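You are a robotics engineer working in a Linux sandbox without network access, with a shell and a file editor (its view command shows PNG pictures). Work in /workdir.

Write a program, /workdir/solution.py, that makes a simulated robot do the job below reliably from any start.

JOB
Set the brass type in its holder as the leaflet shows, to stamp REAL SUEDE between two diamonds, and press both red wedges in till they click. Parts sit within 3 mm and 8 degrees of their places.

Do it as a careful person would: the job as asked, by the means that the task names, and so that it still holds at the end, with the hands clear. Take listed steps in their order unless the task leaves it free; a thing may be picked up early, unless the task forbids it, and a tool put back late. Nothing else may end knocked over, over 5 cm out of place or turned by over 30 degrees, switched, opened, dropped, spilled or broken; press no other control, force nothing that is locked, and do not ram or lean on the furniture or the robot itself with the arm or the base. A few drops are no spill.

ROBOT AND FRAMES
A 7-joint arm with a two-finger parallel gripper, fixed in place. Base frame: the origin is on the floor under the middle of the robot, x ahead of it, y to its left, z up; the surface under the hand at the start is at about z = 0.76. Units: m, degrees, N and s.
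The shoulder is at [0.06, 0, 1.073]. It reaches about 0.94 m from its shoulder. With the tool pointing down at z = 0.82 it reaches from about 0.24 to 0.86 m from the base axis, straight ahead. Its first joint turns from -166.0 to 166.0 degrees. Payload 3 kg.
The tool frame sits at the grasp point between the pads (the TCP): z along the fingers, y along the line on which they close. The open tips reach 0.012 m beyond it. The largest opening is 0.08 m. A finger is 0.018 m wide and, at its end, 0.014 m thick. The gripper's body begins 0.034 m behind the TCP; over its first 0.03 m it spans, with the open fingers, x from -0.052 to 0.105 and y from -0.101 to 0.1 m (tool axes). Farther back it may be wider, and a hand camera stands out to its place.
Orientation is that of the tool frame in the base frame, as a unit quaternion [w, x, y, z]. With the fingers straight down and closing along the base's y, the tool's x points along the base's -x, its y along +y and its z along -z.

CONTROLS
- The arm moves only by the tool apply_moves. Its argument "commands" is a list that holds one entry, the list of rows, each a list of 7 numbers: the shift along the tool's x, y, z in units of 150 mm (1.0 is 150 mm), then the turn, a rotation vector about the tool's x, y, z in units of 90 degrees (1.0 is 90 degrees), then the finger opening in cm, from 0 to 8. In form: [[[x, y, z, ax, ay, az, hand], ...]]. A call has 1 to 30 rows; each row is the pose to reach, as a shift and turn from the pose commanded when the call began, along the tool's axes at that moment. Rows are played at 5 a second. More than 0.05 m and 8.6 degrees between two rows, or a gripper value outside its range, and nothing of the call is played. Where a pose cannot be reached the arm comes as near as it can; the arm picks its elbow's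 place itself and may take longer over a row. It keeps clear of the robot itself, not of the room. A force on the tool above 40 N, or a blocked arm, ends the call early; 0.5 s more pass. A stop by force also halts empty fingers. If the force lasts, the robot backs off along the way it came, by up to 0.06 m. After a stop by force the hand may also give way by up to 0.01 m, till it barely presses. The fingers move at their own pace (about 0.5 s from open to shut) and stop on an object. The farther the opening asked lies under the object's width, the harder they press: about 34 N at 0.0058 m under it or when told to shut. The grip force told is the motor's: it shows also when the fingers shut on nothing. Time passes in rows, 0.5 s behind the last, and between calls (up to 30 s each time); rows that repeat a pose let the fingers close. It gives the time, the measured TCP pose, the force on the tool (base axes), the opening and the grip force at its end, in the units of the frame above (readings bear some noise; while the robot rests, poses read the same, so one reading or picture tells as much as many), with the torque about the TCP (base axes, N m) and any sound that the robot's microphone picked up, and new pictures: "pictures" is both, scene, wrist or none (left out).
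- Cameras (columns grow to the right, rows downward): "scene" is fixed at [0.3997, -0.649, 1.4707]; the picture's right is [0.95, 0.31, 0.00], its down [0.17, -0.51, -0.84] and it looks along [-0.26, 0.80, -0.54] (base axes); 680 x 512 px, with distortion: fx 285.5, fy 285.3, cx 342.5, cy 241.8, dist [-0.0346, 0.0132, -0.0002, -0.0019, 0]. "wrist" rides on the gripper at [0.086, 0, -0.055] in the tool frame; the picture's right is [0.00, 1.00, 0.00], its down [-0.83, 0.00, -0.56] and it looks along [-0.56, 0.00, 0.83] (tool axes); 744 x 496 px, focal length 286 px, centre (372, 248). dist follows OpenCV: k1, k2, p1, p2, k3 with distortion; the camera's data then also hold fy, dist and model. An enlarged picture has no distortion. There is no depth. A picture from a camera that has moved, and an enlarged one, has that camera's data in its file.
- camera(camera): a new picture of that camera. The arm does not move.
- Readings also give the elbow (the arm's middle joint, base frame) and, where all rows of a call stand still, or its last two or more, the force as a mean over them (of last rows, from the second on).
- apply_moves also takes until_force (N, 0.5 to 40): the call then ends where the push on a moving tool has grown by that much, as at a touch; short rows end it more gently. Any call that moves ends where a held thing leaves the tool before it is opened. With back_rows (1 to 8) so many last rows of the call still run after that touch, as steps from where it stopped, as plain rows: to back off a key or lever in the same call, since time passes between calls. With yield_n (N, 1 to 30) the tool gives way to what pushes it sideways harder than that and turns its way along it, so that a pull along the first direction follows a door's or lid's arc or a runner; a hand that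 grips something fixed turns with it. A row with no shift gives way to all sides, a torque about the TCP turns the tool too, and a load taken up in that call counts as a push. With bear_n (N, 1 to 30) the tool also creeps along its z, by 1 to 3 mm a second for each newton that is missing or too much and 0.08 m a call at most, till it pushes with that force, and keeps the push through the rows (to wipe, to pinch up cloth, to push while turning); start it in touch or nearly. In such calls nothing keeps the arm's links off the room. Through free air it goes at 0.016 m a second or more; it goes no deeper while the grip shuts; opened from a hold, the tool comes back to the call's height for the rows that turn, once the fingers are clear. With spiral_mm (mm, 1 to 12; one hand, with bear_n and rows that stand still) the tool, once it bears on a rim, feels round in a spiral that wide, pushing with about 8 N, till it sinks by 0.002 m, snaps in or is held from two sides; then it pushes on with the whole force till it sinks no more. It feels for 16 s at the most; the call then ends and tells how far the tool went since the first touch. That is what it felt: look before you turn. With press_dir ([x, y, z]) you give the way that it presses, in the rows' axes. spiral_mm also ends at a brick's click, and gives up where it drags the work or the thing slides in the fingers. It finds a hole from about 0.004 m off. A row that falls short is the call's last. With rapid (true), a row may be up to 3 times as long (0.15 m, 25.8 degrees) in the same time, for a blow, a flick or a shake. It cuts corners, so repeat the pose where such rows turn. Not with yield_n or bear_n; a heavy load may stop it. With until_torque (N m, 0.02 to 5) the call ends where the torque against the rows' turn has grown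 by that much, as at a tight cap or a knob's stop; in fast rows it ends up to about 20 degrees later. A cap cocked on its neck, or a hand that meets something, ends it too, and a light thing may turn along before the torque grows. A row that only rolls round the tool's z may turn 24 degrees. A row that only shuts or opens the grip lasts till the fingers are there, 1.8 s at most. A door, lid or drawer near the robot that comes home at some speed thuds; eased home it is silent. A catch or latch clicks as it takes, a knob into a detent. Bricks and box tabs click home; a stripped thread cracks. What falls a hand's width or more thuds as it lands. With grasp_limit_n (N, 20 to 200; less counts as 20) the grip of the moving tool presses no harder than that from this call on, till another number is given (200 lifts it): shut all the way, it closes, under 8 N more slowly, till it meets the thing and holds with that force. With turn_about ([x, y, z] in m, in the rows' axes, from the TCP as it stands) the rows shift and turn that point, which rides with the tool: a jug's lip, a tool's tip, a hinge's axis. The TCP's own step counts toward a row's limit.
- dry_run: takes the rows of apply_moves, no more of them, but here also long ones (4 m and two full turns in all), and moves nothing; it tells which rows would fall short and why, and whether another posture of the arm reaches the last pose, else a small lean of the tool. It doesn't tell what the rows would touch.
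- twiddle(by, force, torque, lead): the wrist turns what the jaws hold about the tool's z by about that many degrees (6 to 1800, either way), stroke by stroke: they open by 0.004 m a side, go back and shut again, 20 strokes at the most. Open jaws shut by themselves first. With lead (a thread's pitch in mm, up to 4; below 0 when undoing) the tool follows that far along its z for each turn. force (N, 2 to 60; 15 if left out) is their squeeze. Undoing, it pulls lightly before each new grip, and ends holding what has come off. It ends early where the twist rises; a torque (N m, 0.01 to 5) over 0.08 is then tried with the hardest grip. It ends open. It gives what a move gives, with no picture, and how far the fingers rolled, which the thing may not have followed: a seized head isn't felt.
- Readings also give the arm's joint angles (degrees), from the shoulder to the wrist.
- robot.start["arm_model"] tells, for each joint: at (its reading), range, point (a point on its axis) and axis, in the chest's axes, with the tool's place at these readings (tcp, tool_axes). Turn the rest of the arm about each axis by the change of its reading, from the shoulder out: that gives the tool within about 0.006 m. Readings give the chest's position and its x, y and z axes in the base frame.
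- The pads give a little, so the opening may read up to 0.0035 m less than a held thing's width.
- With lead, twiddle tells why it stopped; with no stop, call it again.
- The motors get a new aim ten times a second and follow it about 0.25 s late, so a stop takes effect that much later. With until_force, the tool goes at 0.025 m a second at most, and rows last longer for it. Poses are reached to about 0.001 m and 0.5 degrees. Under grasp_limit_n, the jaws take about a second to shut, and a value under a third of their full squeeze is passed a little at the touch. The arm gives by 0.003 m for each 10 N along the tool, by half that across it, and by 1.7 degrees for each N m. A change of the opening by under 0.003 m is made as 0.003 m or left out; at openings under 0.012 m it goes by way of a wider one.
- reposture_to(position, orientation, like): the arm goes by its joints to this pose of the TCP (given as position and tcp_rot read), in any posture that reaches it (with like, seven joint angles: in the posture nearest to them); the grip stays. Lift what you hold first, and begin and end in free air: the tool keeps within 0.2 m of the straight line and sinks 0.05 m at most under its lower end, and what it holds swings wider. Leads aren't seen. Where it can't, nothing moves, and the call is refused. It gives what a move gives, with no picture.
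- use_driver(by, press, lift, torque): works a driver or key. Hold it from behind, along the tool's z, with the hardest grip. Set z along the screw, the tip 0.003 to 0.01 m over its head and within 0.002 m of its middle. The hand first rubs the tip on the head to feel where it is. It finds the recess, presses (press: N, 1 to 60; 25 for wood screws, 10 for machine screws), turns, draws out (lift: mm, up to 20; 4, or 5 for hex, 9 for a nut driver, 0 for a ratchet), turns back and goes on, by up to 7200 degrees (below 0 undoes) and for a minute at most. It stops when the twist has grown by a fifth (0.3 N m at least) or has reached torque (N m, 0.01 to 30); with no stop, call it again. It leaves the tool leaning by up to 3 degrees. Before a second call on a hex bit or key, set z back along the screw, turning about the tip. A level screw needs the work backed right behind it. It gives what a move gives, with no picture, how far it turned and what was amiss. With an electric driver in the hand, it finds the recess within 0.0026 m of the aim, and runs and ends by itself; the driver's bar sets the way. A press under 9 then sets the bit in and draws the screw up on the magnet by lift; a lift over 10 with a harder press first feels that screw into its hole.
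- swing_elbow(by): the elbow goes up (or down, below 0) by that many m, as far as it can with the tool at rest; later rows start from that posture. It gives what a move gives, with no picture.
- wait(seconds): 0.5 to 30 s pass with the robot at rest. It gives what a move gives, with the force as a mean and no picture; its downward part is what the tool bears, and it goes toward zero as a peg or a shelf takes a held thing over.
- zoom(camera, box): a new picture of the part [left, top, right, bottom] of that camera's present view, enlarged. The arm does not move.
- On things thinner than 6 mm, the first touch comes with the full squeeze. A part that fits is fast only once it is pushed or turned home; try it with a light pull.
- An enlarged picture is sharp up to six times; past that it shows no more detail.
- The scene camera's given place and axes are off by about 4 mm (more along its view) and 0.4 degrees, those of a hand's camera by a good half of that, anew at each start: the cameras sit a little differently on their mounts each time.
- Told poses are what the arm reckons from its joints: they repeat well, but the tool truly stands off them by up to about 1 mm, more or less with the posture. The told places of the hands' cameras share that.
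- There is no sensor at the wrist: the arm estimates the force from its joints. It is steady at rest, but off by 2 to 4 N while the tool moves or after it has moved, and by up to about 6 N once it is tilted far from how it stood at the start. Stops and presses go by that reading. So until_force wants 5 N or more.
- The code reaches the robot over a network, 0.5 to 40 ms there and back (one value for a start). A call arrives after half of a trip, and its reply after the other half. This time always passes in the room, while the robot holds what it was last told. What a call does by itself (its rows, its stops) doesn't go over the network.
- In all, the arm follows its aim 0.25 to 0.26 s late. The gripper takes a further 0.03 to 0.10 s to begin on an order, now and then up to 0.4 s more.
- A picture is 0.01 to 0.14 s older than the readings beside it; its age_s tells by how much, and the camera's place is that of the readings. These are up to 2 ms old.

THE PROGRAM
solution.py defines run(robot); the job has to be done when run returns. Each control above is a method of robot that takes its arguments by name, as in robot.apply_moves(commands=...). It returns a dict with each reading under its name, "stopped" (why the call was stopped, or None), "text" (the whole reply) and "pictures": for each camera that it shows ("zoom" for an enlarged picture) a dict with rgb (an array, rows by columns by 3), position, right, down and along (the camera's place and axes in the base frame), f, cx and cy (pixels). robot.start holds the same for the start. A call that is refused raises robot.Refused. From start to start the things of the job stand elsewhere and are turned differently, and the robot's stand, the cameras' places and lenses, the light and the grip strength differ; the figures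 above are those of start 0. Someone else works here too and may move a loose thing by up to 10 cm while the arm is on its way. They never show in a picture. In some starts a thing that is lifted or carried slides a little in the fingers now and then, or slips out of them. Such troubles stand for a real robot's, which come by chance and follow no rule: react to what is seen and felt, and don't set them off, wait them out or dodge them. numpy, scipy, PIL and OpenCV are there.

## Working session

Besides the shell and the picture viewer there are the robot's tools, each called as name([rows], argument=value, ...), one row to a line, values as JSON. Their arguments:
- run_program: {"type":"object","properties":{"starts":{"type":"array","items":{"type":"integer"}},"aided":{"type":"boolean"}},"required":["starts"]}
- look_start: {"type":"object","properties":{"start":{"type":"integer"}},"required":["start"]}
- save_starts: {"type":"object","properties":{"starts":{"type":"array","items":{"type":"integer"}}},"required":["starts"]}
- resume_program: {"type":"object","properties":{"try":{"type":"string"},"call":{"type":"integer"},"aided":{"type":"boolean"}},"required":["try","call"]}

Start 0 reads:
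time: 0.0
position: [0.2609, 0.4775, 1.0541]
tcp_rot: [0.0, 0.0, 1.0, 0.0]
contact_force: [0.0, 0.0, 0.0]
moment: [0.0, 0.0, 0.0]
width: 0.08
grip_force: 0.0
joint angles: [65.7, -4.0, 1.5, 125.8, 0.1, 58.2, 67.0]
elbow: [0.0833, 0.0561, 1.394]
chest position: [0.0, 0.0002, 1.073]
chest axes: [[1.0, 0.0004, 0.0], [-0.0004, 1.0, 0.0], [0.0, 0.0, 1.0]]
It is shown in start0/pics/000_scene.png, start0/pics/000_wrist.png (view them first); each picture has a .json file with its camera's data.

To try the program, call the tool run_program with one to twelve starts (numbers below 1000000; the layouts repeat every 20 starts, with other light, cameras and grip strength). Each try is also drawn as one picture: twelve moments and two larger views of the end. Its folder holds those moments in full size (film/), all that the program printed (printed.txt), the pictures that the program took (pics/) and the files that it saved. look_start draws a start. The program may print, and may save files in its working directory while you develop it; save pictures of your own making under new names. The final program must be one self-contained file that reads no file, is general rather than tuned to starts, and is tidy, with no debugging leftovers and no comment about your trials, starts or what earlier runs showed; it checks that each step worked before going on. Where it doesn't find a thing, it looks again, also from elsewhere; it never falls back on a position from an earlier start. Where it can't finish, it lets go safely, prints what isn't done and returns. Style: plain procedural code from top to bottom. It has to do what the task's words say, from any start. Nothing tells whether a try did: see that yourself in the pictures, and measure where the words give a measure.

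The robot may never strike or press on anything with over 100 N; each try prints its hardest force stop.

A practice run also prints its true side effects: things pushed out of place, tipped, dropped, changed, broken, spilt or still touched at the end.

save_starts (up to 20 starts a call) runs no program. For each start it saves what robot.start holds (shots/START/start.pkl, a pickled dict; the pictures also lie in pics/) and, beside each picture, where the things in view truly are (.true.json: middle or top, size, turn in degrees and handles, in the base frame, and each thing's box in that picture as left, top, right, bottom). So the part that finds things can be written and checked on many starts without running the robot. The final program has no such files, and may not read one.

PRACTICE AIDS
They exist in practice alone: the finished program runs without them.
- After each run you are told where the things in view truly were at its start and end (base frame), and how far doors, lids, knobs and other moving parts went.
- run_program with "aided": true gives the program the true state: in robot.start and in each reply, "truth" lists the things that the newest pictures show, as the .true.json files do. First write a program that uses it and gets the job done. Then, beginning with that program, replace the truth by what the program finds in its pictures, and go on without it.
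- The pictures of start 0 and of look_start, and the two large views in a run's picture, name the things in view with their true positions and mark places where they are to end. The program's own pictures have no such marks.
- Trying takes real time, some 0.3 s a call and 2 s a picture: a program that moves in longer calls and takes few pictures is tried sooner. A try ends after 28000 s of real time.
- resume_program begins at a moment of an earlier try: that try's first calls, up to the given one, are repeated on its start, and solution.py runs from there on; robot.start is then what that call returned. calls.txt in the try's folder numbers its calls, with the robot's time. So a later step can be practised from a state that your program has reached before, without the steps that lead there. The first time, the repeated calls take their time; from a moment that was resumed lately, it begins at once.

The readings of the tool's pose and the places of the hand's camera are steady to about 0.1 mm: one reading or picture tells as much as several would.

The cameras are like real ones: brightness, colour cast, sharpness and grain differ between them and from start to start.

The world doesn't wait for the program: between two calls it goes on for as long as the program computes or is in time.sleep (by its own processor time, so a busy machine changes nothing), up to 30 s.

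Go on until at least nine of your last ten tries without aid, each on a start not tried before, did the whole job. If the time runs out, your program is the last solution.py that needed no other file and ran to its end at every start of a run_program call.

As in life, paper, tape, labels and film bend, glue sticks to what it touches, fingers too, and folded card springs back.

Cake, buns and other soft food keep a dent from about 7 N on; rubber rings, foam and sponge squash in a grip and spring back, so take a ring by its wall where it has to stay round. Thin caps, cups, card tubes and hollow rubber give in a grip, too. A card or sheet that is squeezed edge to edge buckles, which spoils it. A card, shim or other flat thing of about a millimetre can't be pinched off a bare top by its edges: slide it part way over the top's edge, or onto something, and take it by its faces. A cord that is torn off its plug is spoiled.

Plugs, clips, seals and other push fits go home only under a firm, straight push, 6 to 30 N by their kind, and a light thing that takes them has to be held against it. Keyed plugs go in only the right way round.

```bash
cd /workdir; ls -laR . | head -50; cat start0/pics/*.json; nproc; free -g
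```

```text
.:
total 16
drwxr-xr-x  4 agent agent 4096 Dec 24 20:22 .
drwxr-xr-x 22 root  root  4096 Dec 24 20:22 ..
drwxr-xr-x  2 agent agent 4096 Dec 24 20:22 pics
drwxr-xr-x  3 agent agent 4096 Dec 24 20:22 start0

./pics:
total 8
drwxr-xr-x 2 agent agent 4096 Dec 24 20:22 .
drwxr-xr-x 4 agent agent 4096 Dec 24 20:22 ..

./start0:
total 12
drwxr-xr-x 3 agent agent 4096 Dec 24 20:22 .
drwxr-xr-x 4 agent agent 4096 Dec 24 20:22 ..
drwxr-xr-x 2 agent agent 4096 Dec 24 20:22 pics

./start0/pics:
total 1144
drwxr-xr-x 2 agent agent   4096 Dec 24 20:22 .
drwxr-xr-x 3 agent agent   4096 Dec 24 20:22 ..
-rw-r--r-- 1 agent agent    277 Jan  1  1970 000_scene.json
-rw-r--r-- 1 agent agent 522134 Jan  1  1970 000_scene.png
-rw-r--r-- 1 agent agent    196 Jan  1  1970 000_wrist.json
-rw-r--r-- 1 agent agent 627501 Jan  1  1970 000_wrist.png
{"position": [0.3997, -0.649, 1.4707], "right": [0.9506, 0.3103, 0.0], "down": [0.1679, -0.5145, -0.8409], "along": [-0.2609, 0.7994, -0.5412], "f": 285.5, "cx": 342.5, "cy": 241.8, "fy": 285.3, "dist": [-0.0346, 0.0132, -0.0002, -0.0019, 0], "model": "radial", "age_s": 0.074}{"position": [0.1756, 0.4777, 1.1091], "right": [0.0003, 1.0, -0.0015], "down": [0.8269, 0.0005, 0.5623], "along": [0.5623, -0.0014, -0.8269], "f": 286.3, "cx": 372.0, "cy": 248.0, "age_s": 0.043}2
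               total        used        free      shared  buff/cache   available
Mem:               3           0           3           0           0           3
Swap:              0           0           0
```

View /workdir/start0/pics/000_scene.png

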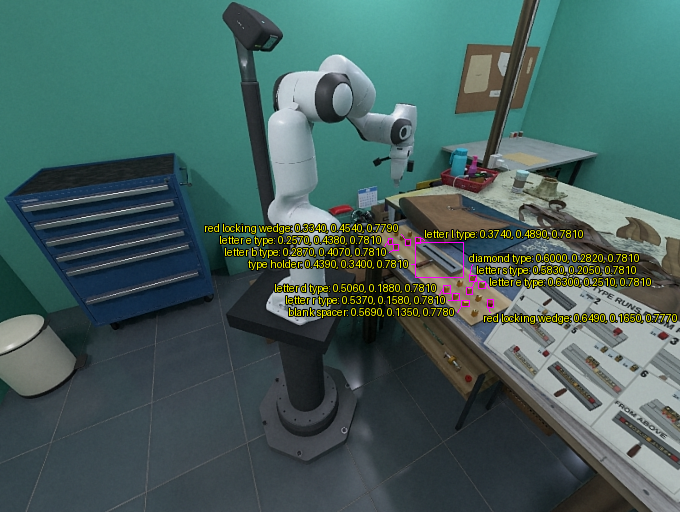

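View /workdir/start0/pics/000_wrist.png

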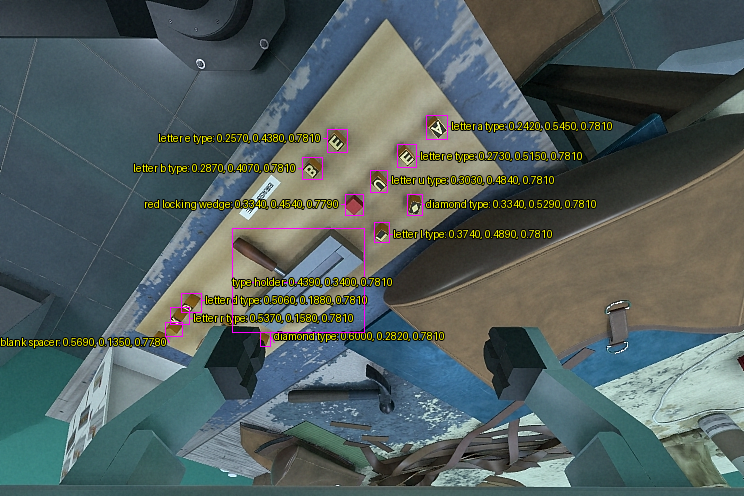

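save_starts(starts=[0,1,2,3,4,5,6,7,8,9,10,11,12,13,14,15,16,17,18,19])

```text
shots/0: start.pkl, pics/000_scene.true.json, pics/000_wrist.true.json
shots/1: start.pkl, pics/000_scene.true.json, pics/000_wrist.true.json
shots/2: start.pkl, pics/000_scene.true.json, pics/000_wrist.true.json
shots/3: start.pkl, pics/000_scene.true.json, pics/000_wrist.true.json
shots/4: start.pkl, pics/000_scene.true.json, pics/000_wrist.true.json
shots/5: start.pkl, pics/000_scene.true.json, pics/000_wrist.true.json
shots/6: start.pkl, pics/000_scene.true.json, pics/000_wrist.true.json
shots/7: start.pkl, pics/000_scene.true.json, pics/000_wrist.true.json
shots/8: start.pkl, pics/000_scene.true.json, pics/000_wrist.true.json
shots/9: start.pkl, pics/000_scene.true.json, pics/000_wrist.true.json
shots/10: start.pkl, pics/000_scene.true.json, pics/000_wrist.true.json
shots/11: start.pkl, pics/000_scene.true.json, pics/000_wrist.true.json
shots/12: start.pkl, pics/000_scene.true.json, pics/000_wrist.true.json
shots/13: start.pkl, pics/000_scene.true.json, pics/000_wrist.true.json
shots/14: start.pkl, pics/000_scene.true.json, pics/000_wrist.true.json
shots/15: start.pkl, pics/000_scene.true.json, pics/000_wrist.true.json
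shots/16: start.pkl, pics/000_scene.true.json, pics/000_wrist.true.json
shots/17: start.pkl, pics/000_scene.true.json, pics/000_wrist.true.json
shots/18: start.pkl, pics/000_scene.true.json, pics/000_wrist.true.json
shots/19: start.pkl, pics/000_scene.true.json, pics/000_wrist.true.json
```

look_start(start=1)

```text
time: 0.0
position: [0.4216, 0.1635, 1.0281]
tcp_rot: [0.0, -0.001, 1.0, 0.0]
contact_force: [0.0, 0.0, 0.0]
moment: [0.0, 0.0, 0.0]
width: 0.0799
grip_force: 0.0
joint angles: [22.0, -23.4, 2.3, 149.7, 1.1, 53.7, 23.3]
elbow: [0.0131, -0.0148, 1.3959]
chest position: [0.0, 0.0002, 1.0731]
chest axes: [[1.0, 0.0, 0.0], [0.0, 1.0, 0.0], [0.0, 0.0, 1.0]]
pictures: runs/002_start1/pics/000_scene.png, runs/002_start1/pics/000_wrist.png
```

```bash
cd /workdir; cat shots/0/pics/000_scene.true.json; echo; cat shots/0/pics/000_wrist.true.json; echo; python3 -c "
import pickle
d=pickle.load(open('shots/0/start.pkl','rb'))
for k,v in d.items():
    if k=='pictures':
        for c,p in v.items(): print(c,{a:(b if a!='rgb' else b.shape) for a,b in p.items()})
    else: print(k,':',v)
"; python3 -V; pip list 2>/dev/null; fc-list | head -30
```

```text
{"time_s": 0.0, "things": [{"name": "diamond type", "centre": [0.334, 0.529, 0.781], "size": [0.012, 0.016, 0.023], "yaw": -103.0, "tilt": 0, "foot_top_z": [0.769, 0.792]}, {"name": "letter r type", "centre": [0.537, 0.158, 0.781], "size": [0.012, 0.016, 0.023], "yaw": -45.0, "tilt": 0, "foot_top_z": [0.769, 0.792], "box": [452, 293, 459, 300]}, {"name": "letter e type", "centre": [0.257, 0.438, 0.781], "size": [0.012, 0.016, 0.023], "yaw": -45.0, "tilt": 0, "foot_top_z": [0.769, 0.792], "box": [388, 238, 392, 244]}, {"name": "letter a type", "centre": [0.242, 0.545, 0.781], "size": [0.012, 0.016, 0.023], "yaw": -45.0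, "tilt": 0, "foot_top_z": [0.769, 0.792]}, {"name": "letter l type", "centre": [0.374, 0.489, 0.781], "size": [0.012, 0.016, 0.023], "yaw": 54.0, "tilt": 0, "foot_top_z": [0.769, 0.792], "box": [415, 237, 420, 243]}, {"name": "blank spacer", "centre": [0.569, 0.135, 0.778], "size": [0.012, 0.016, 0.019], "yaw": -67.0, "tilt": 0, "foot_top_z": [0.769, 0.788], "box": [461, 300, 469, 306]}, {"name": "letter s type", "centre": [0.583, 0.205, 0.781], "size": [0.012, 0.016, 0.023], "yaw": -45.0, "tilt": 0, "foot_top_z": [0.769, 0.792], "box": [466, 287, 472, 294]}, {"name": "letter u type", "centre": [0.303, 0.484, 0.781], "size": [0.012, 0.016, 0.023], "yaw": -45.0, "tilt": 0, "foot_top_z": [0.769, 0.792]}, {"name": "letter e type", "centre": [0.273, 0.515, 0.781], "size": [0.012, 0.016, 0.023], "yaw": -45.0, "tilt": 0, "foot_top_z": [0.769, 0.792]}, {"name": "letter d type", "centre": [0.506, 0.188, 0.781], "size": [0.012, 0.016, 0.023], "yaw": -45.0, "tilt": 0, "foot_top_z": [0.769, 0.792], "box": [443, 285, 450, 293]}, {"name": "letter e type", "centre": [0.63, 0.251, 0.781], "size": [0.012, 0.016, 0.023], "yaw": -45.0, "tilt": 0, "foot_top_z": [0.769, 0.792], "box": [478, 281, 485, 288]}, {"name": "diamond type", "centre": [0.6, 0.282, 0.781], "size": [0.012, 0.016, 0.023], "yaw": -45.0, "tilt": 0, "foot_top_z": [0.769, 0.792], "box": [469, 275, 476, 281]}, {"name": "red locking wedge", "centre": [0.334, 0.454, 0.779], "size": [0.016, 0.016, 0.02], "yaw": -45.0, "tilt": 0, "foot_top_z": [0.769, 0.789], "box": [405, 239, 410, 245]}, {"name": "red locking wedge", "centre": [0.649, 0.165, 0.777], "size": [0.016, 0.016, 0.02], "yaw": 86.0, "tilt": 90, "foot_top_z": [0.769, 0.785], "box": [487, 299, 493, 307]}, {"name": "letter b type", "centre": [0.287, 0.407, 0.781], "size":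 [0.012, 0.016, 0.023], "yaw": -45.0, "tilt": 0, "foot_top_z": [0.769, 0.792], "box": [393, 244, 398, 250]}, {"name": "type holder", "centre": [0.439, 0.34, 0.781], "size": [0.21, 0.142, 0.024], "yaw": -45.0, "tilt": 0, "foot_top_z": [0.769, 0.793], "box": [415, 242, 463, 277]}]}
{"time_s": 0.0, "things": [{"name": "diamond type", "centre": [0.334, 0.529, 0.781], "size": [0.012, 0.016, 0.023], "yaw": -103.0, "tilt": 0, "foot_top_z": [0.769, 0.792], "box": [407, 194, 422, 215]}, {"name": "letter r type", "centre": [0.537, 0.158, 0.781], "size": [0.012, 0.016, 0.023], "yaw": -45.0, "tilt": 0, "foot_top_z": [0.769, 0.792], "box": [170, 307, 189, 324]}, {"name": "letter e type", "centre": [0.257, 0.438, 0.781], "size": [0.012, 0.016, 0.023], "yaw": -45.0, "tilt": 0, "foot_top_z": [0.769, 0.792], "box": [327, 129, 347, 152]}, {"name": "letter a type", "centre": [0.242, 0.545, 0.781], "size": [0.012, 0.016, 0.023], "yaw": -45.0, "tilt": 0, "foot_top_z": [0.769, 0.792], "box": [426, 115, 447, 139]}, {"name": "letter l type", "centre": [0.374, 0.489, 0.781], "size": [0.012, 0.016, 0.023], "yaw": 54.0, "tilt": 0, "foot_top_z": [0.769, 0.792], "box": [374, 222, 389, 242]}, {"name": "blank spacer", "centre": [0.569, 0.135, 0.778], "size": [0.012, 0.016, 0.019], "yaw": -67.0, "tilt": 0, "foot_top_z": [0.769, 0.788], "box": [165, 322, 182, 336]}, {"name": "letter s type", "centre": [0.583, 0.205, 0.781], "size": [0.012, 0.016, 0.023], "yaw": -45.0, "tilt": 0, "foot_top_z": [0.769, 0.792]}, {"name": "letter u type", "centre": [0.303, 0.484, 0.781], "size": [0.012, 0.016, 0.023], "yaw": -45.0, "tilt": 0, "foot_top_z": [0.769, 0.792], "box": [370, 170, 387, 192]}, {"name": "letter e type", "centre": [0.273, 0.515, 0.781], "size": [0.012, 0.016, 0.023], "yaw": -45.0, "tilt": 0, "foot_top_z":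 [0.769, 0.792], "box": [397, 144, 416, 167]}, {"name": "letter d type", "centre": [0.506, 0.188, 0.781], "size": [0.012, 0.016, 0.023], "yaw": -45.0, "tilt": 0, "foot_top_z": [0.769, 0.792], "box": [181, 293, 201, 312]}, {"name": "letter e type", "centre": [0.63, 0.251, 0.781], "size": [0.012, 0.016, 0.023], "yaw": -45.0, "tilt": 0, "foot_top_z": [0.769, 0.792]}, {"name": "diamond type", "centre": [0.6, 0.282, 0.781], "size": [0.012, 0.016, 0.023], "yaw": -45.0, "tilt": 0, "foot_top_z": [0.769, 0.792], "box": [260, 332, 270, 346]}, {"name": "red locking wedge", "centre": [0.334, 0.454, 0.779], "size": [0.016, 0.016, 0.02], "yaw": -45.0, "tilt": 0, "foot_top_z": [0.769, 0.789], "box": [345, 194, 363, 215]}, {"name": "red locking wedge", "centre": [0.649, 0.165, 0.777], "size": [0.016, 0.016, 0.02], "yaw": 86.0, "tilt": 90, "foot_top_z": [0.769, 0.785]}, {"name": "letter b type", "centre": [0.287, 0.407, 0.781], "size": [0.012, 0.016, 0.023], "yaw": -45.0, "tilt": 0, "foot_top_z": [0.769, 0.792], "box": [302, 157, 322, 179]}, {"name": "type holder", "centre": [0.439, 0.34, 0.781], "size": [0.21, 0.142, 0.024], "yaw": -45.0, "tilt": 0, "foot_top_z": [0.769, 0.793], "box": [232, 228, 364, 332]}]}
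stopped : None
text : time: 0.0
position: [0.2609, 0.4775, 1.0541]
tcp_rot: [0.0, 0.0, 1.0, 0.0]
contact_force: [0.0, 0.0, 0.0]
moment: [0.0, 0.0, 0.0]
width: 0.08
grip_force: 0.0
joint angles: [65.7, -4.0, 1.5, 125.8, 0.1, 58.2, 67.0]
elbow: [0.0833, 0.0561, 1.394]
chest position: [0.0, 0.0002, 1.073]
chest axes: [[1.0, 0.0004, 0.0], [-0.0004, 1.0, 0.0], [0.0, 0.0, 1.0]]
time : 0.0
position : [0.2609, 0.4775, 1.0541]
tcp_rot : [0.0, 0.0, 1.0, 0.0]
contact_force : [0.0, 0.0, 0.0]
moment : [0.0, 0.0, 0.0]
width : 0.08
grip_force : 0.0
joint angles : [65.7, -4.0, 1.5, 125.8, 0.1, 58.2, 67.0]
elbow : [0.0833, 0.0561, 1.394]
chest position : [0.0, 0.0002, 1.073]
chest axes : [[1.0, 0.0004, 0.0], [-0.0004, 1.0, 0.0], [0.0, 0.0, 1.0]]
scene {'position': array([ 0.3997, -0.649 ,  1.4707]), 'right': array([0.9506, 0.3103, 0.    ]), 'down': array([ 0.1679, -0.5145, -0.8409]), 'along': array([-0.2609,  0.7994, -0.5412]), 'f': 285.5, 'cx': 342.5, 'cy': 241.8, 'fy': 285.3, 'dist': array([-0.0346,  0.0132, -0.0002, -0.0019,  0.    ]), 'model': 'radial', 'age_s': 0.074, 'rgb': (512, 680, 3)}
wrist {'position': array([0.1756, 0.4777, 1.1091]), 'right': array([ 3.0e-04,  1.0e+00, -1.5e-03]), 'down': array([8.269e-01, 5.000e-04, 5.623e-01]), 'along': array([ 0.5623, -0.0014, -0.8269]), 'f': 286.3, 'cx': 372.0, 'cy': 248.0, 'age_s': 0.043, 'rgb': (496, 744, 3)}
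arm_model : {'at': [65.66, -3.96, 1.48, 125.83, 0.14, 58.17, 67.05], 'range': [[-164.0, 164.0], [-99.0, 99.0], [-164.0, 164.0], [6.0, 174.0], [-164.0, 164.0], [-33.0, 179.0], [-209.0, 119.0]], 'point': [[0.06, 0.0, 0.0], [0.06, 0.0, 0.0], [0.051, -0.0199, 0.3152], [0.083, 0.0559, 0.3209], [0.2268, 0.3965, 0.1882], [0.2268, 0.3965, 0.1882], [0.2611, 0.4774, 0.0812]], 'axis': [[0.0, 0.0, 1.0], [-0.9111, 0.4122, 0.0], [-0.0285, -0.063, 0.9976], [-0.9214, 0.3886, -0.0018], [0.3308, 0.7821, -0.528], [-0.9209, 0.3897, 0.0002], [-0.0005, -0.0007, -1.0]], 'slides': [False, False, False, False, False, False, False], 'tcp': [0.261, 0.4774, -0.0188], 'tool_axes': [[-1.0, -0.0003, 0.0005], [-0.0003, 1.0, -0.0007], [-0.0005, -0.0007, -1.0]]}
Python 3.13.15bash: fc-list: command not found
```

View /workdir/runs/002_start1/pics/000_scene.png

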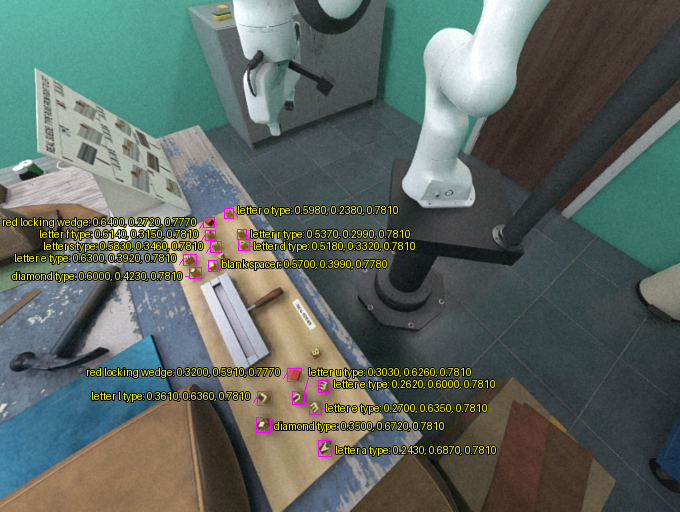

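View /workdir/runs/002_start1/pics/000_wrist.png

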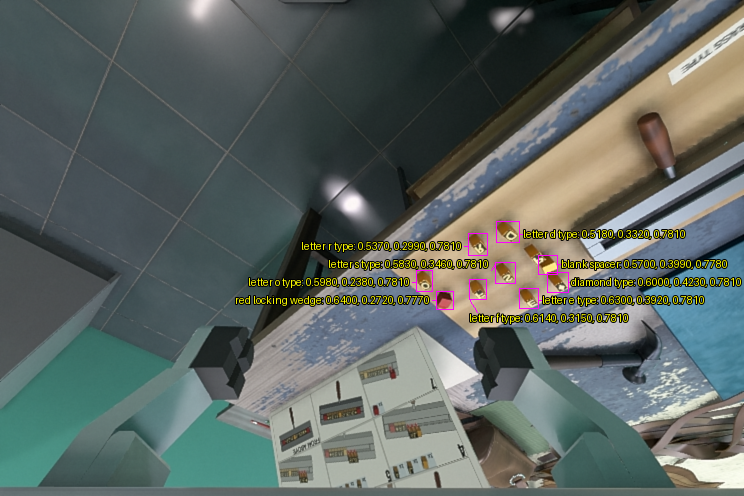

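```bash
cd /workdir; cat > tab.py <<'E'
import json,pickle,numpy as np
for s in range(20):
    d=pickle.load(open(f'shots/{s}/start.pkl','rb'))
    T={}
    for c in('scene','wrist'):
        for t in json.load(open(f'shots/{s}/pics/000_{c}.true.json'))['things']:
            T[(t['name'],tuple(t['centre']))]=t
    H=[t for t in T.values() if t['name']=='type holder']
    print('==',s,d['position'],d['tcp_rot'],'scene',d['pictures']['scene']['position'],d['pictures']['scene']['f'], 'wf',d['pictures']['wrist']['f'], len(T))
    if not H: print('no holder');continue
    h=H[0];print('  holder',h['centre'],h['yaw'],h['size'],h['foot_top_z'])
    a=np.radians(h['yaw']);R=np.array([[np.cos(a),np.sin(a)],[-np.sin(a),np.cos(a)]])
    o=[]
    for t in T.values():
        if t is h: continue
        p=R@(np.array(t['centre'][:2])-h['centre'][:2])*1000
        o.append(f"{t['name'].replace('letter ','').replace(' type','').replace('red locking ','').replace('blank ','')}({p[0]:.0f},{p[1]:.0f},y{(t['yaw']-h['yaw']+180)%360-180:.0f}"+(f",T{t['tilt']}" if t['tilt'] else '')+")")
    print('  ',' '.join(o))
E
python3 tab.py; python3 -c "import cv2,scipy,numpy,PIL;print(cv2.__version__,scipy.__version__,numpy.__version__,PIL.__version__)"; python3 -c "import matplotlib"; python3 -c "import torch"; find / -name "*.ttf" 2>/dev/null | head
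```

```text
== 0 [0.2609, 0.4775, 1.0541] [0.0, 0.0, 1.0, 0.0] scene [ 0.3997 -0.649   1.4707] 285.5 wf 286.3 16
  holder [0.439, 0.34, 0.781] -45.0 [0.21, 0.142, 0.024] [0.769, 0.793]
   diamond(-208,59,y-58) r(198,-59,y0) e(-198,-59,y0) a(-284,6,y0) l(-151,59,y99) spacer(237,-53,y-22) s(197,6,y0) u(-198,6,y0) e(-241,6,y0) d(155,-60,y0) e(198,72,y0) diamond(155,73,y0) wedge(-155,6,y0) wedge(272,25,y131,T90) b(-155,-60,y0)
== 1 [0.4216, 0.1635, 1.0281] [0.0, -0.001, 1.0, 0.0] scene [0.2201 0.6493 1.3103] 258.4 wf 286.3 16
no holder
== 2 [0.4067, 0.1288, 1.0885] [0.0, 0.001, 1.0, 0.0] scene [0.0508 0.6498 1.311 ] 291.9 wf 286.3 16
no holder
== 3 [0.0121, 0.5482, 1.0735] [0.001, -0.001, 1.0, 0.001] scene [0.0501 0.6497 1.3106] 298.0 wf 286.3 16
  holder [0.262, 0.446, 0.781] -45.0 [0.21, 0.142, 0.024] [0.769, 0.793]
   diamond(-187,71,y-40) r(198,-59,y0) e(-190,-42,y101) a(-270,20,y-10) l(-155,73,y0) spacer(202,-116,y-179,T90) s(199,6,y0) u(-197,6,y0) e(-241,6,y0) d(156,-59,y0) e(198,72,y0) diamond(156,72,y0) wedge(-155,6,y0) wedge(284,6,y0) b(-155,-60,y0)
== 4 [0.4715, 0.1142, 1.0269] [0.0, 0.0, 1.0, 0.0] scene [0.0502 0.6493 1.3108] 247.2 wf 286.3 16
no holder
== 5 [0.4693, 0.2844, 1.0221] [0.0, -0.001, 1.0, 0.0] scene [ 0.2206 -0.499   1.3115] 375.7 wf 286.3 16
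  holder [0.404, 0.376, 0.781] -45.0 [0.21, 0.142, 0.024] [0.769, 0.793]
   diamond(-199,71,y0) r(209,-62,y98) e(-198,-61,y0) a(-334,3,y-2,T90) l(-155,71,y0) spacer(271,101,y34) s(198,6,y0) u(-198,6,y0) e(-241,5,y0) d(162,-49,y-169) e(205,54,y-172) diamond(155,71,y0) wedge(-155,5,y0) wedge(284,6,y0) p(155,5,y0)
== 6 [0.2067, 0.3441, 1.0696] [0.0, 0.0, 1.0, 0.0] scene [ 0.2204 -0.499   1.4709] 314.7 wf 286.3 16
no holder
== 7 [-0.0031, 0.3954, 1.0278] [0.0, 0.0, 1.0, 0.0] scene [0.0502 0.6494 1.3103] 347.3 wf 286.3 15
no holder
== 8 [0.3819, 0.2991, 1.0124] [0.0, 0.0, 1.0, 0.0] scene [0.0508 0.6497 1.3109] 363.4 wf 286.3 16
  holder [0.368, 0.411, 0.781] -45.0 [0.21, 0.142, 0.024] [0.769, 0.793]
   diamond(-194,83,y134) r(214,-47,y-17) e(-197,-60,y0) a(-284,6,y0) l(-154,72,y0) spacer(-21,129,y-10,T90) s(199,6,y0) u(-197,6,y0) e(-240,6,y0) d(175,-52,y107) e(198,72,y0) diamond(156,72,y0) wedge(-155,6,y0) wedge(269,16,y-13,T90) p(156,6,y0)
== 9 [-0.0057, 0.397, 1.0568] [0.0, 0.0, 1.0, -0.001] scene [0.3997 0.6501 1.4707] 286.4 wf 286.3 15
no holder
== 10 [0.4305, 0.3305, 1.1106] [0.0, 0.0, 1.0, 0.0] scene [ 0.0502 -0.4989  1.4714] 288.9 wf 286.3 16
no holder
== 11 [0.1985, 0.34, 1.0562] [0.0, 0.0, 1.0, 0.0] scene [0.22   0.4997 1.3101] 276.6 wf 286.3 16
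no holder
== 12 [0.1988, 0.3756, 1.121] [0.0, -0.001, 1.0, 0.0] scene [0.4    0.6493 1.4703] 295.1 wf 286.3 16
  holder [0.368, 0.34, 0.781] -45.0 [0.21, 0.142, 0.024] [0.769, 0.793]
   diamond(-198,72,y0) r(198,-59,y0) e(-198,-59,y0) a(-305,1,y-33) l(-155,73,y0) spacer(210,42,y71) s(198,7,y0) u(-198,6,y0) e(-226,16,y132) d(156,-59,y0) e(198,72,y0) diamond(155,73,y0) wedge(-155,6,y0) wedge(284,6,y0) b(-155,-60,y0)
== 13 [0.4801, 0.2707, 1.036] [0.0, -0.001, 1.0, 0.0] scene [0.3996 0.6495 1.4703] 376.4 wf 286.3 16
no holder
== 14 [0.4194, 0.2453, 1.0525] [0.0, -0.002, 1.0, 0.001] scene [0.0505 0.6493 1.3105] 296.6 wf 286.3 16
no holder
== 15 [0.3847, 0.142, 1.0555] [0.0, 0.0, 1.0, 0.0] scene [ 0.2198 -0.4992  1.3114] 285.2 wf 286.3 16
no holder
== 16 [0.5409, 0.0403, 1.0429] [0.0, 0.0, 1.0, 0.0] scene [0.4001 0.6492 1.3104] 293.5 wf 286.3 16
no holder
== 17 [0.2564, 0.4144, 1.0774] [-0.001, 0.001, 1.0, 0.0] scene [0.4002 0.6495 1.4707] 277.9 wf 286.3 16
  holder [0.368, 0.411, 0.781] -45.0 [0.21, 0.142, 0.024] [0.769, 0.793]
   diamond(-198,72,y0) r(210,-45,y88) e(-189,-45,y90) a(-284,6,y0) l(-155,71,y0) spacer(15,-93,y52) s(203,23,y175) u(-181,21,y165) e(-241,6,y0) d(158,-41,y-125) e(203,84,y35) diamond(156,72,y0) wedge(-138,16,y-162,T90) wedge(284,6,y0) b(-155,-60,y0)
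== 18 [0.155, 0.4541, 1.0286] [0.0, 0.0, 1.0, 0.0] scene [0.3999 0.6497 1.4702] 365.3 wf 286.3 16
no holder
== 19 [0.3817, 0.2414, 1.1017] [0.001, -0.001, 1.0, 0.001] scene [0.0504 0.6494 1.4703] 374.0 wf 286.3 16
no holder
4.12.0 1.16.1 2.3.5 12.3.0
  File "<string>", line 1, in <module>
    import matplotlib
ModuleNotFoundError: No module named 'matplotlib'
Traceback (most recent call last):
  File "<string>", line 1, in <module>
    import torch
ModuleNotFoundError: No module named 'torch'
```

```bash
cd /workdir; cat > tab.py <<'E'
import json,pickle,numpy as np
for s in range(20):
    d=pickle.load(open(f'shots/{s}/start.pkl','rb'))
    T={}
    for c in('scene','wrist'):
        for t in json.load(open(f'shots/{s}/pics/000_{c}.true.json'))['things']:
            T[(t['name'],tuple(t['centre']))]=t
    H=[t for t in T.values() if 'holder' in t['name']]
    if not H: 
        print(s,'no holder',[t['name'] for t in T.values()]);continue
E
python3 tab.py | head -5; python3 -c "
import json
for t in json.load(open('/workdir/shots/1/pics/000_scene.true.json'))['things']: print(t)"
```

```text
1 no holder ['diamond type', 'letter r type', 'letter e type', 'letter a type', 'letter l type', 'blank spacer', 'letter s type', 'letter u type', 'letter e type', 'letter d type', 'letter e type', 'diamond type', 'red locking wedge', 'red locking wedge', 'letter o type', 'letter f type']
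2 no holder ['diamond type', 'letter r type', 'letter e type', 'letter a type', 'letter l type', 'blank spacer', 'letter s type', 'letter u type', 'letter e type', 'letter d type', 'letter e type', 'diamond type', 'red locking wedge', 'red locking wedge', 'letter o type', 'letter f type']
4 no holder ['diamond type', 'letter r type', 'letter e type', 'letter a type', 'letter l type', 'blank spacer', 'letter s type', 'letter u type', 'letter e type', 'letter d type', 'letter e type', 'diamond type', 'red locking wedge', 'red locking wedge', 'letter o type', 'letter f type']
6 no holder ['diamond type', 'letter r type', 'letter e type', 'letter a type', 'letter l type', 'blank spacer', 'letter s type', 'letter u type', 'letter e type', 'letter d type', 'letter e type', 'diamond type', 'red locking wedge', 'red locking wedge', 'type board', 'letter b type']
7 no holder ['diamond type', 'letter r type', 'letter e type', 'letter a type', 'letter l type', 'blank spacer', 'letter s type', 'letter u type', 'letter e type', 'letter d type', 'letter e type', 'diamond type', 'red locking wedge', 'red locking wedge', 'letter b type']
{'name': 'diamond type', 'centre': [0.35, 0.672, 0.781], 'size': [0.012, 0.016, 0.023], 'yaw': -45.0, 'tilt': 0, 'foot_top_z': [0.769, 0.792], 'box': [256, 417, 270, 432]}
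{'name': 'letter r type', 'centre': [0.537, 0.299, 0.781], 'size': [0.012, 0.016, 0.023], 'yaw': -45.0, 'tilt': 0, 'foot_top_z': [0.769, 0.792], 'box': [237, 229, 246, 239]}
{'name': 'letter e type', 'centre': [0.262, 0.6, 0.781], 'size': [0.012, 0.016, 0.023], 'yaw': 171.0, 'tilt': 0, 'foot_top_z': [0.769, 0.792], 'box': [318, 380, 329, 392]}
{'name': 'letter a type', 'centre': [0.243, 0.687, 0.781], 'size': [0.012, 0.016, 0.023], 'yaw': -45.0, 'tilt': 0, 'foot_top_z': [0.769, 0.792], 'box': [318, 440, 331, 456]}
{'name': 'letter l type', 'centre': [0.361, 0.636, 0.781], 'size': [0.012, 0.016, 0.023], 'yaw': -112.0, 'tilt': 0, 'foot_top_z': [0.769, 0.792], 'box': [257, 391, 271, 405]}
{'name': 'blank spacer', 'centre': [0.57, 0.399, 0.778], 'size': [0.012, 0.016, 0.019], 'yaw': 36.0, 'tilt': 0, 'foot_top_z': [0.769, 0.788], 'box': [208, 260, 217, 271]}
{'name': 'letter s type', 'centre': [0.583, 0.346, 0.781], 'size': [0.012, 0.016, 0.023], 'yaw': -45.0, 'tilt': 0, 'foot_top_z': [0.769, 0.792], 'box': [210, 241, 221, 252]}
{'name': 'letter u type', 'centre': [0.303, 0.626, 0.781], 'size': [0.012, 0.016, 0.023], 'yaw': -45.0, 'tilt': 0, 'foot_top_z': [0.769, 0.792], 'box': [292, 391, 304, 404]}
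{'name': 'letter e type', 'centre': [0.27, 0.635, 0.781], 'size': [0.012, 0.016, 0.023], 'yaw': -133.0, 'tilt': 0, 'foot_top_z': [0.769, 0.792], 'box': [309, 401, 321, 414]}
{'name': 'letter d type', 'centre': [0.518, 0.332, 0.781], 'size': [0.012, 0.016, 0.023], 'yaw': 147.0, 'tilt': 0, 'foot_top_z': [0.769, 0.792], 'box': [238, 239, 249, 250]}
{'name': 'letter e type', 'centre': [0.63, 0.392, 0.781], 'size': [0.012, 0.016, 0.023], 'yaw': -45.0, 'tilt': 0, 'foot_top_z': [0.769, 0.792], 'box': [183, 254, 196, 265]}
{'name': 'diamond type', 'centre': [0.6, 0.423, 0.781], 'size': [0.012, 0.016, 0.023], 'yaw': -45.0, 'tilt': 0, 'foot_top_z': [0.769, 0.792], 'box': [189, 267, 201, 278]}
{'name': 'red locking wedge', 'centre': [0.32, 0.591, 0.777], 'size': [0.016, 0.016, 0.02], 'yaw': 0.0, 'tilt': 90, 'foot_top_z': [0.769, 0.785], 'box': [287, 368, 301, 381]}
{'name': 'red locking wedge', 'centre': [0.64, 0.272, 0.777], 'size': [0.016, 0.016, 0.02], 'yaw': -12.0, 'tilt': 90, 'foot_top_z': [0.769, 0.785], 'box': [203, 217, 214, 227]}
{'name': 'letter o type', 'centre': [0.598, 0.238, 0.781], 'size': [0.012, 0.016, 0.023], 'yaw': -45.0, 'tilt': 0, 'foot_top_z': [0.769, 0.792], 'box': [224, 208, 233, 218]}
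{'name': 'letter f type', 'centre': [0.614, 0.315, 0.781], 'size': [0.012, 0.016, 0.023], 'yaw': -45.0, 'tilt': 0, 'foot_top_z': [0.769, 0.792], 'box': [205, 230, 215, 240]}
```

```bash
cd /workdir; cat > lib0.py <<'E'
import numpy as np, cv2, pickle, time
from scipy.spatial.transform import Rotation as Rot
def q2R(q): return Rot.from_quat([q[1],q[2],q[3],q[0]]).as_matrix()
def down(yaw):
    return Rot.from_euler('z',yaw,degrees=True).as_matrix()@np.diag([-1.,1,-1])
class Arm:
    def __init__(s,robot):
        s.r=robot; s.last=robot.start; s.p=np.array(robot.start['position'],float); s.R=q2R(robot.start['tcp_rot']); s.w=8
    def go(s,p,R,w=None,step=0.04,ang=8,**kw):
        if w is None: w=s.w
        p=np.array(p,float)
        while True:
            d=s.R.T@(p-s.p); rv=Rot.from_matrix(s.R.T@R).as_rotvec(degrees=True)
            n=max(1,int(np.ceil(max(np.linalg.norm(d)/step,np.linalg.norm(rv)/ang))))
            m=min(n,30)
            rows=[list(d*k/n/0.15)+list(rv*k/n/90)+[w] for k in range(1,m+1)]
            o=s.r.apply_moves(commands=[[[float(x) for x in r] for r in rows]],**kw)
            s.p=s.p+s.R@d*m/n; s.R=s.R@Rot.from_rotvec(rv*m/n,degrees=True).as_matrix(); s.w=w; s.last=o
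            if o['stopped']:
                print('stopped',o['stopped']); s.p=np.array(o['position']); s.R=q2R(o['tcp_rot']); return o
            if m==n: return o
def save(o,name):
    pickle.dump(o,open(name+'.pkl','wb'))
E
cat > e1.py <<'E'
def run(robot):
    a=Arm(robot)
    o=robot.zoom(camera='scene',box=[480,260,680,480]); print(o['text']); print({k:v for k,v in o['pictures']['zoom'].items() if k!='rgb'}, o['pictures']['zoom']['rgb'].shape)
    o=a.go([0.55,0.12,1.0],down(-45),pictures='wrist'); print(o['text'])
    o=robot.zoom(camera='wrist',box=[186,124,558,372]); print(o['text']); print({k:v for k,v in o['pictures']['zoom'].items() if k!='rgb'}, o['pictures']['zoom']['rgb'].shape)
    o=a.go([0.44,0.34,0.90],down(45),pictures='wrist'); print(o['text'])
    o=robot.zoom(camera='wrist',box=[186,0,558,248])
    o=a.go([0.44,0.34,0.90],down(-45),pictures='wrist'); print(o['text'])
    o=robot.zoom(camera='wrist',box=[248,0,496,248]);print({k:v for k,v in o['pictures']['zoom'].items() if k!='rgb'}, o['pictures']['zoom']['rgb'].shape)
E
cat lib0.py e1.py > solution.py
```

```text
(no output)
```

run_program(starts=[0], aided=true)

```text
start 0: the program ran to its end; ended at 9 s after 7 calls; force stops 0; side effects: none; picture: runs/003_start0/film.png
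truly, at the start (base frame, m): diamond type middle [0.334, 0.529, 0.781], turned -103.0 degrees; letter r type middle [0.537, 0.158, 0.781], turned -45.0 degrees; letter e type middle [0.257, 0.438, 0.781], turned -45.0 degrees; letter a type middle [0.242, 0.545, 0.781], turned -45.0 degrees; letter l type middle [0.374, 0.489, 0.781], turned 54.0 degrees; blank spacer middle [0.569, 0.135, 0.778], turned -67.0 degrees; letter s type middle [0.583, 0.205, 0.781], turned -45.0 degrees; letter u type middle [0.303, 0.484, 0.781], turned -45.0 degrees; letter e type middle [0.273, 0.515, 0.781], turned -45.0 degrees; letter d type middle [0.506, 0.188, 0.781], turned -45.0 degrees; letter e type middle [0.63, 0.251, 0.781], turned -45.0 degrees; diamond type middle [0.6, 0.282, 0.781], turned -45.0 degrees; red locking wedge middle [0.334, 0.454, 0.779], turned -45.0 degrees; red locking wedge middle [0.649, 0.165, 0.777], turned 86.0 degrees; letter b type middle [0.287, 0.407, 0.781], turned -45.0 degrees; type holder middle [0.439, 0.34, 0.781], turned -45.0 degrees
truly, at the end (base frame, m): letter r type middle [0.537, 0.158, 0.781], turned -45.0 degrees; letter e type middle [0.257, 0.438, 0.781], turned -45.0 degrees; letter l type middle [0.374, 0.489, 0.781], turned 54.0 degrees; blank spacer middle [0.569, 0.135, 0.778], turned -67.0 degrees; letter s type middle [0.583, 0.205, 0.781], turned -45.0 degrees; letter d type middle [0.506, 0.188, 0.781], turned -45.0 degrees; letter e type middle [0.63, 0.251, 0.781], turned -45.0 degrees; diamond type middle [0.6, 0.282, 0.781], turned -45.0 degrees; red locking wedge middle [0.334, 0.454, 0.779], turned -45.0 degrees; red locking wedge middle [0.649, 0.165, 0.777], turned 86.0 degrees; type holder middle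 [0.439, 0.34, 0.781], turned -45.0 degrees; type board middle [0.443, 0.345, 0.764], turned -45.0 degrees; letter p type middle [0.553, 0.235, 0.781], turned -45.0 degrees; letter b type middle [0.287, 0.407, 0.781], turned -45.0 degrees; letter f type middle [0.614, 0.174, 0.781], turned -45.0 degrees; letter o type middle [0.597, 0.097, 0.781], turned -45.0 degrees
2.27 times; it has an f, cx and cy of its own
{'position': array([ 0.3997, -0.649 ,  1.4707]), 'right': array([0.9506, 0.3103, 0.    ]), 'down': array([ 0.1679, -0.5145, -0.8409]), 'along': array([-0.2609,  0.7994, -0.5412]), 'f': 647.3, 'cx': -156.1, 'cy': -41.9, 'age_s': 0.114} (513, 680, 3)
time: 3.0
position: [0.5507, 0.1188, 1.0005]
tcp_rot: [-0.001, 0.382, 0.924, 0.001]
contact_force: [-1.5, 0.7, 1.5]
moment: [0.09, -0.07, 0.08]
width: 0.08
grip_force: 0.1
joint angles: [35.9, -2.4, -22.2, 132.4, -0.8, 49.9, 59.1]
elbow: [0.1289, 0.012, 1.392]
joints allow a turn about the tool's z of: [50.0, -270.0]
chest position: [0.0, 0.0, 1.073]
chest axes: [[1.0, 0.0, 0.0], [0.0, 1.0, 0.0002], [0.0, -0.0002, 1.0]]
2.00 times; it has an f, cx and cy of its own
{'position': array([0.49 , 0.179, 1.056]), 'right': array([0.7061, 0.7081, 0.0028]), 'down': array([ 0.5856, -0.5861,  0.56  ]), 'along': array([ 0.3981, -0.3938, -0.8285]), 'f': 572.7, 'cx': 372.0, 'cy': 248.0, 'age_s': 0.013} (496, 744, 3)
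time: 6.0
position: [0.4405, 0.3399, 0.9001]
tcp_rot: [-0.003, -0.384, 0.923, -0.002]
contact_force: [-2.0, -2.3, 1.2]
moment: [0.45, -0.11, -0.05]
width: 0.08
grip_force: 0.0
joint angles: [52.2, 9.4, -10.2, 135.0, 2.6, 36.1, -5.2]
elbow: [0.152, 0.0949, 1.371]
joints allow a turn about the tool's z of: [130.0, -210.0]
chest position: [0.0, 0.0001, 1.073]
chest axes: [[1.0, 0.0, 0.0], [0.0, 1.0, 0.0001], [0.0, -0.0001, 1.0]]
time: 8.9
position: [0.4405, 0.3399, 0.9001]
tcp_rot: [-0.001, 0.385, 0.923, -0.001]
contact_force: [-3.7, -1.5, 1.2]
moment: [0.14, -0.35, -0.04]
width: 0.08
grip_force: 0.0
joint angles: [58.8, 9.6, -16.8, 135.2, 4.9, 35.9, 83.5]
elbow: [0.148, 0.0999, 1.3711]
joints allow a turn about the tool's z of: [40.0, -300.0]
chest position: [0.0, 0.0002, 1.073]
chest axes: [[1.0, 0.0, 0.0], [0.0, 1.0, 0.0], [0.0, 0.0, 1.0]]
{'position': array([0.3808, 0.4012, 0.9553]), 'right': array([ 0.7112,  0.703 , -0.0029]), 'down': array([ 0.5827, -0.5871,  0.5621]), 'along': array([ 0.3934, -0.4014, -0.827 ]), 'f': 572.7, 'cx': 372.0, 'cy': 496.0, 'age_s': 0.04} (496, 744, 3)
```

```bash
cd /workdir; ls -R runs/003_start0; cat runs/003_start0/calls.txt
```

```text
runs/003_start0:
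calls.txt
film
film.png
pics
printed.txt
solution.py

runs/003_start0/film:
00_0s.png
01_0s.png
02_0s.png
03_6s.png
04_6s.png
05_6s.png
06_6s.png
07_6s.png
08_6s.png
09_9s.png
10_9s.png
11_9s.png

runs/003_start0/pics:
000_scene.json
000_scene.png
000_wrist.json
000_wrist.png
001_zoom.json
001_zoom.png
002_wrist.json
002_wrist.png
003_zoom.json
003_zoom.png
004_wrist.json
004_wrist.png
006_zoom.json
006_zoom.png
007_wrist.json
007_wrist.png
008_zoom.json
008_zoom.png
1 0.0 s zoom
2 3.0 s apply_moves
3 3.0 s zoom
4 6.0 s apply_moves
5 6.0 s zoom
6 8.9 s apply_moves
7 8.9 s zoom
```

View /workdir/runs/003_start0/film.png

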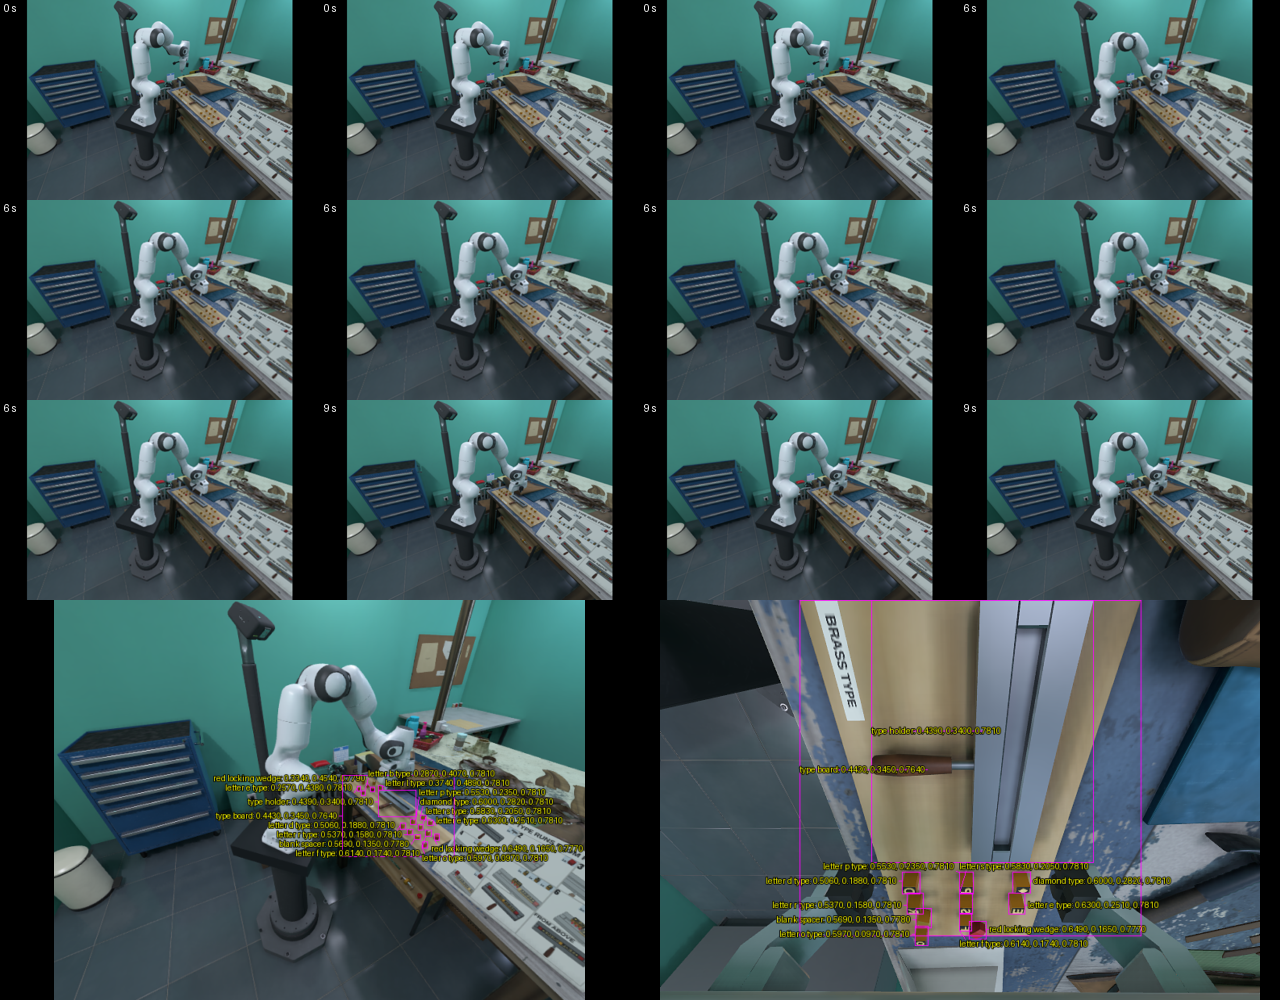

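View /workdir/runs/003_start0/pics/001_zoom.png

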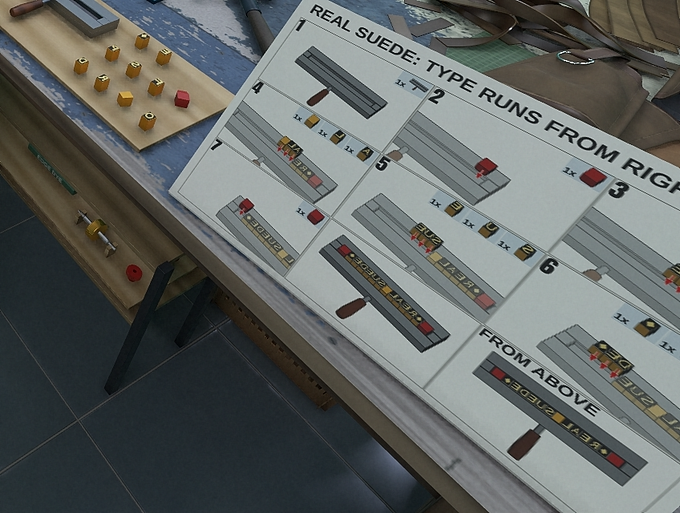

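View /workdir/runs/003_start0/pics/002_wrist.png

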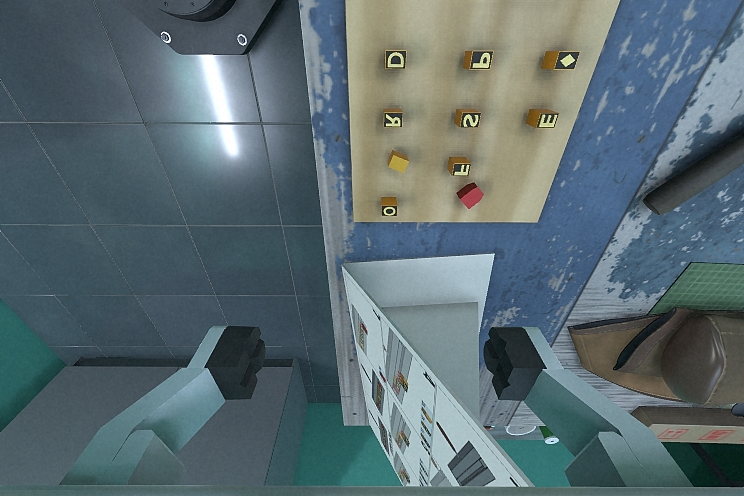

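View /workdir/runs/003_start0/pics/006_zoom.png

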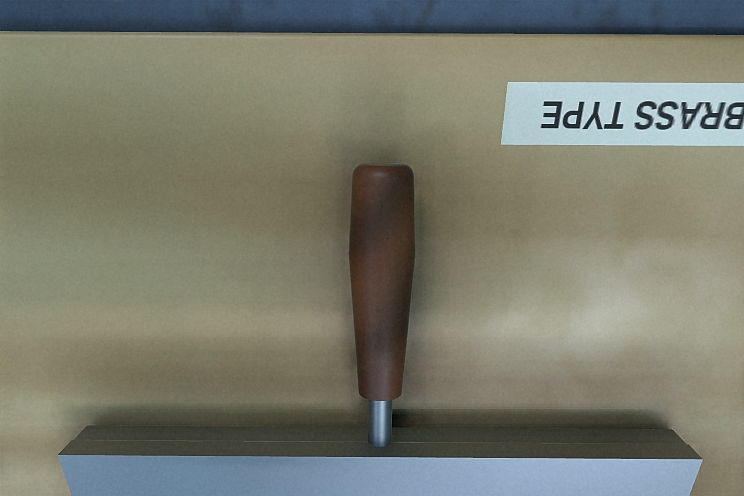

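```bash
cd /workdir; cat > e1.py <<'E'
def run(robot):
    a=Arm(robot)
    o=a.go([0.45,0.0,1.08],down(0))
    R=down(45)@Rot.from_euler('y',-25,degrees=True).as_matrix()
    print(R)
    o=a.go([0.62,-0.30,1.02],R,pictures='wrist'); print(o['text'])
    for box in ([100,0,380,186],[360,0,640,186],[100,130,380,316],[360,130,640,316]):
        o=robot.zoom(camera='wrist',box=box)
E
cat lib0.py e1.py > solution.py
```

```text
(no output)
```

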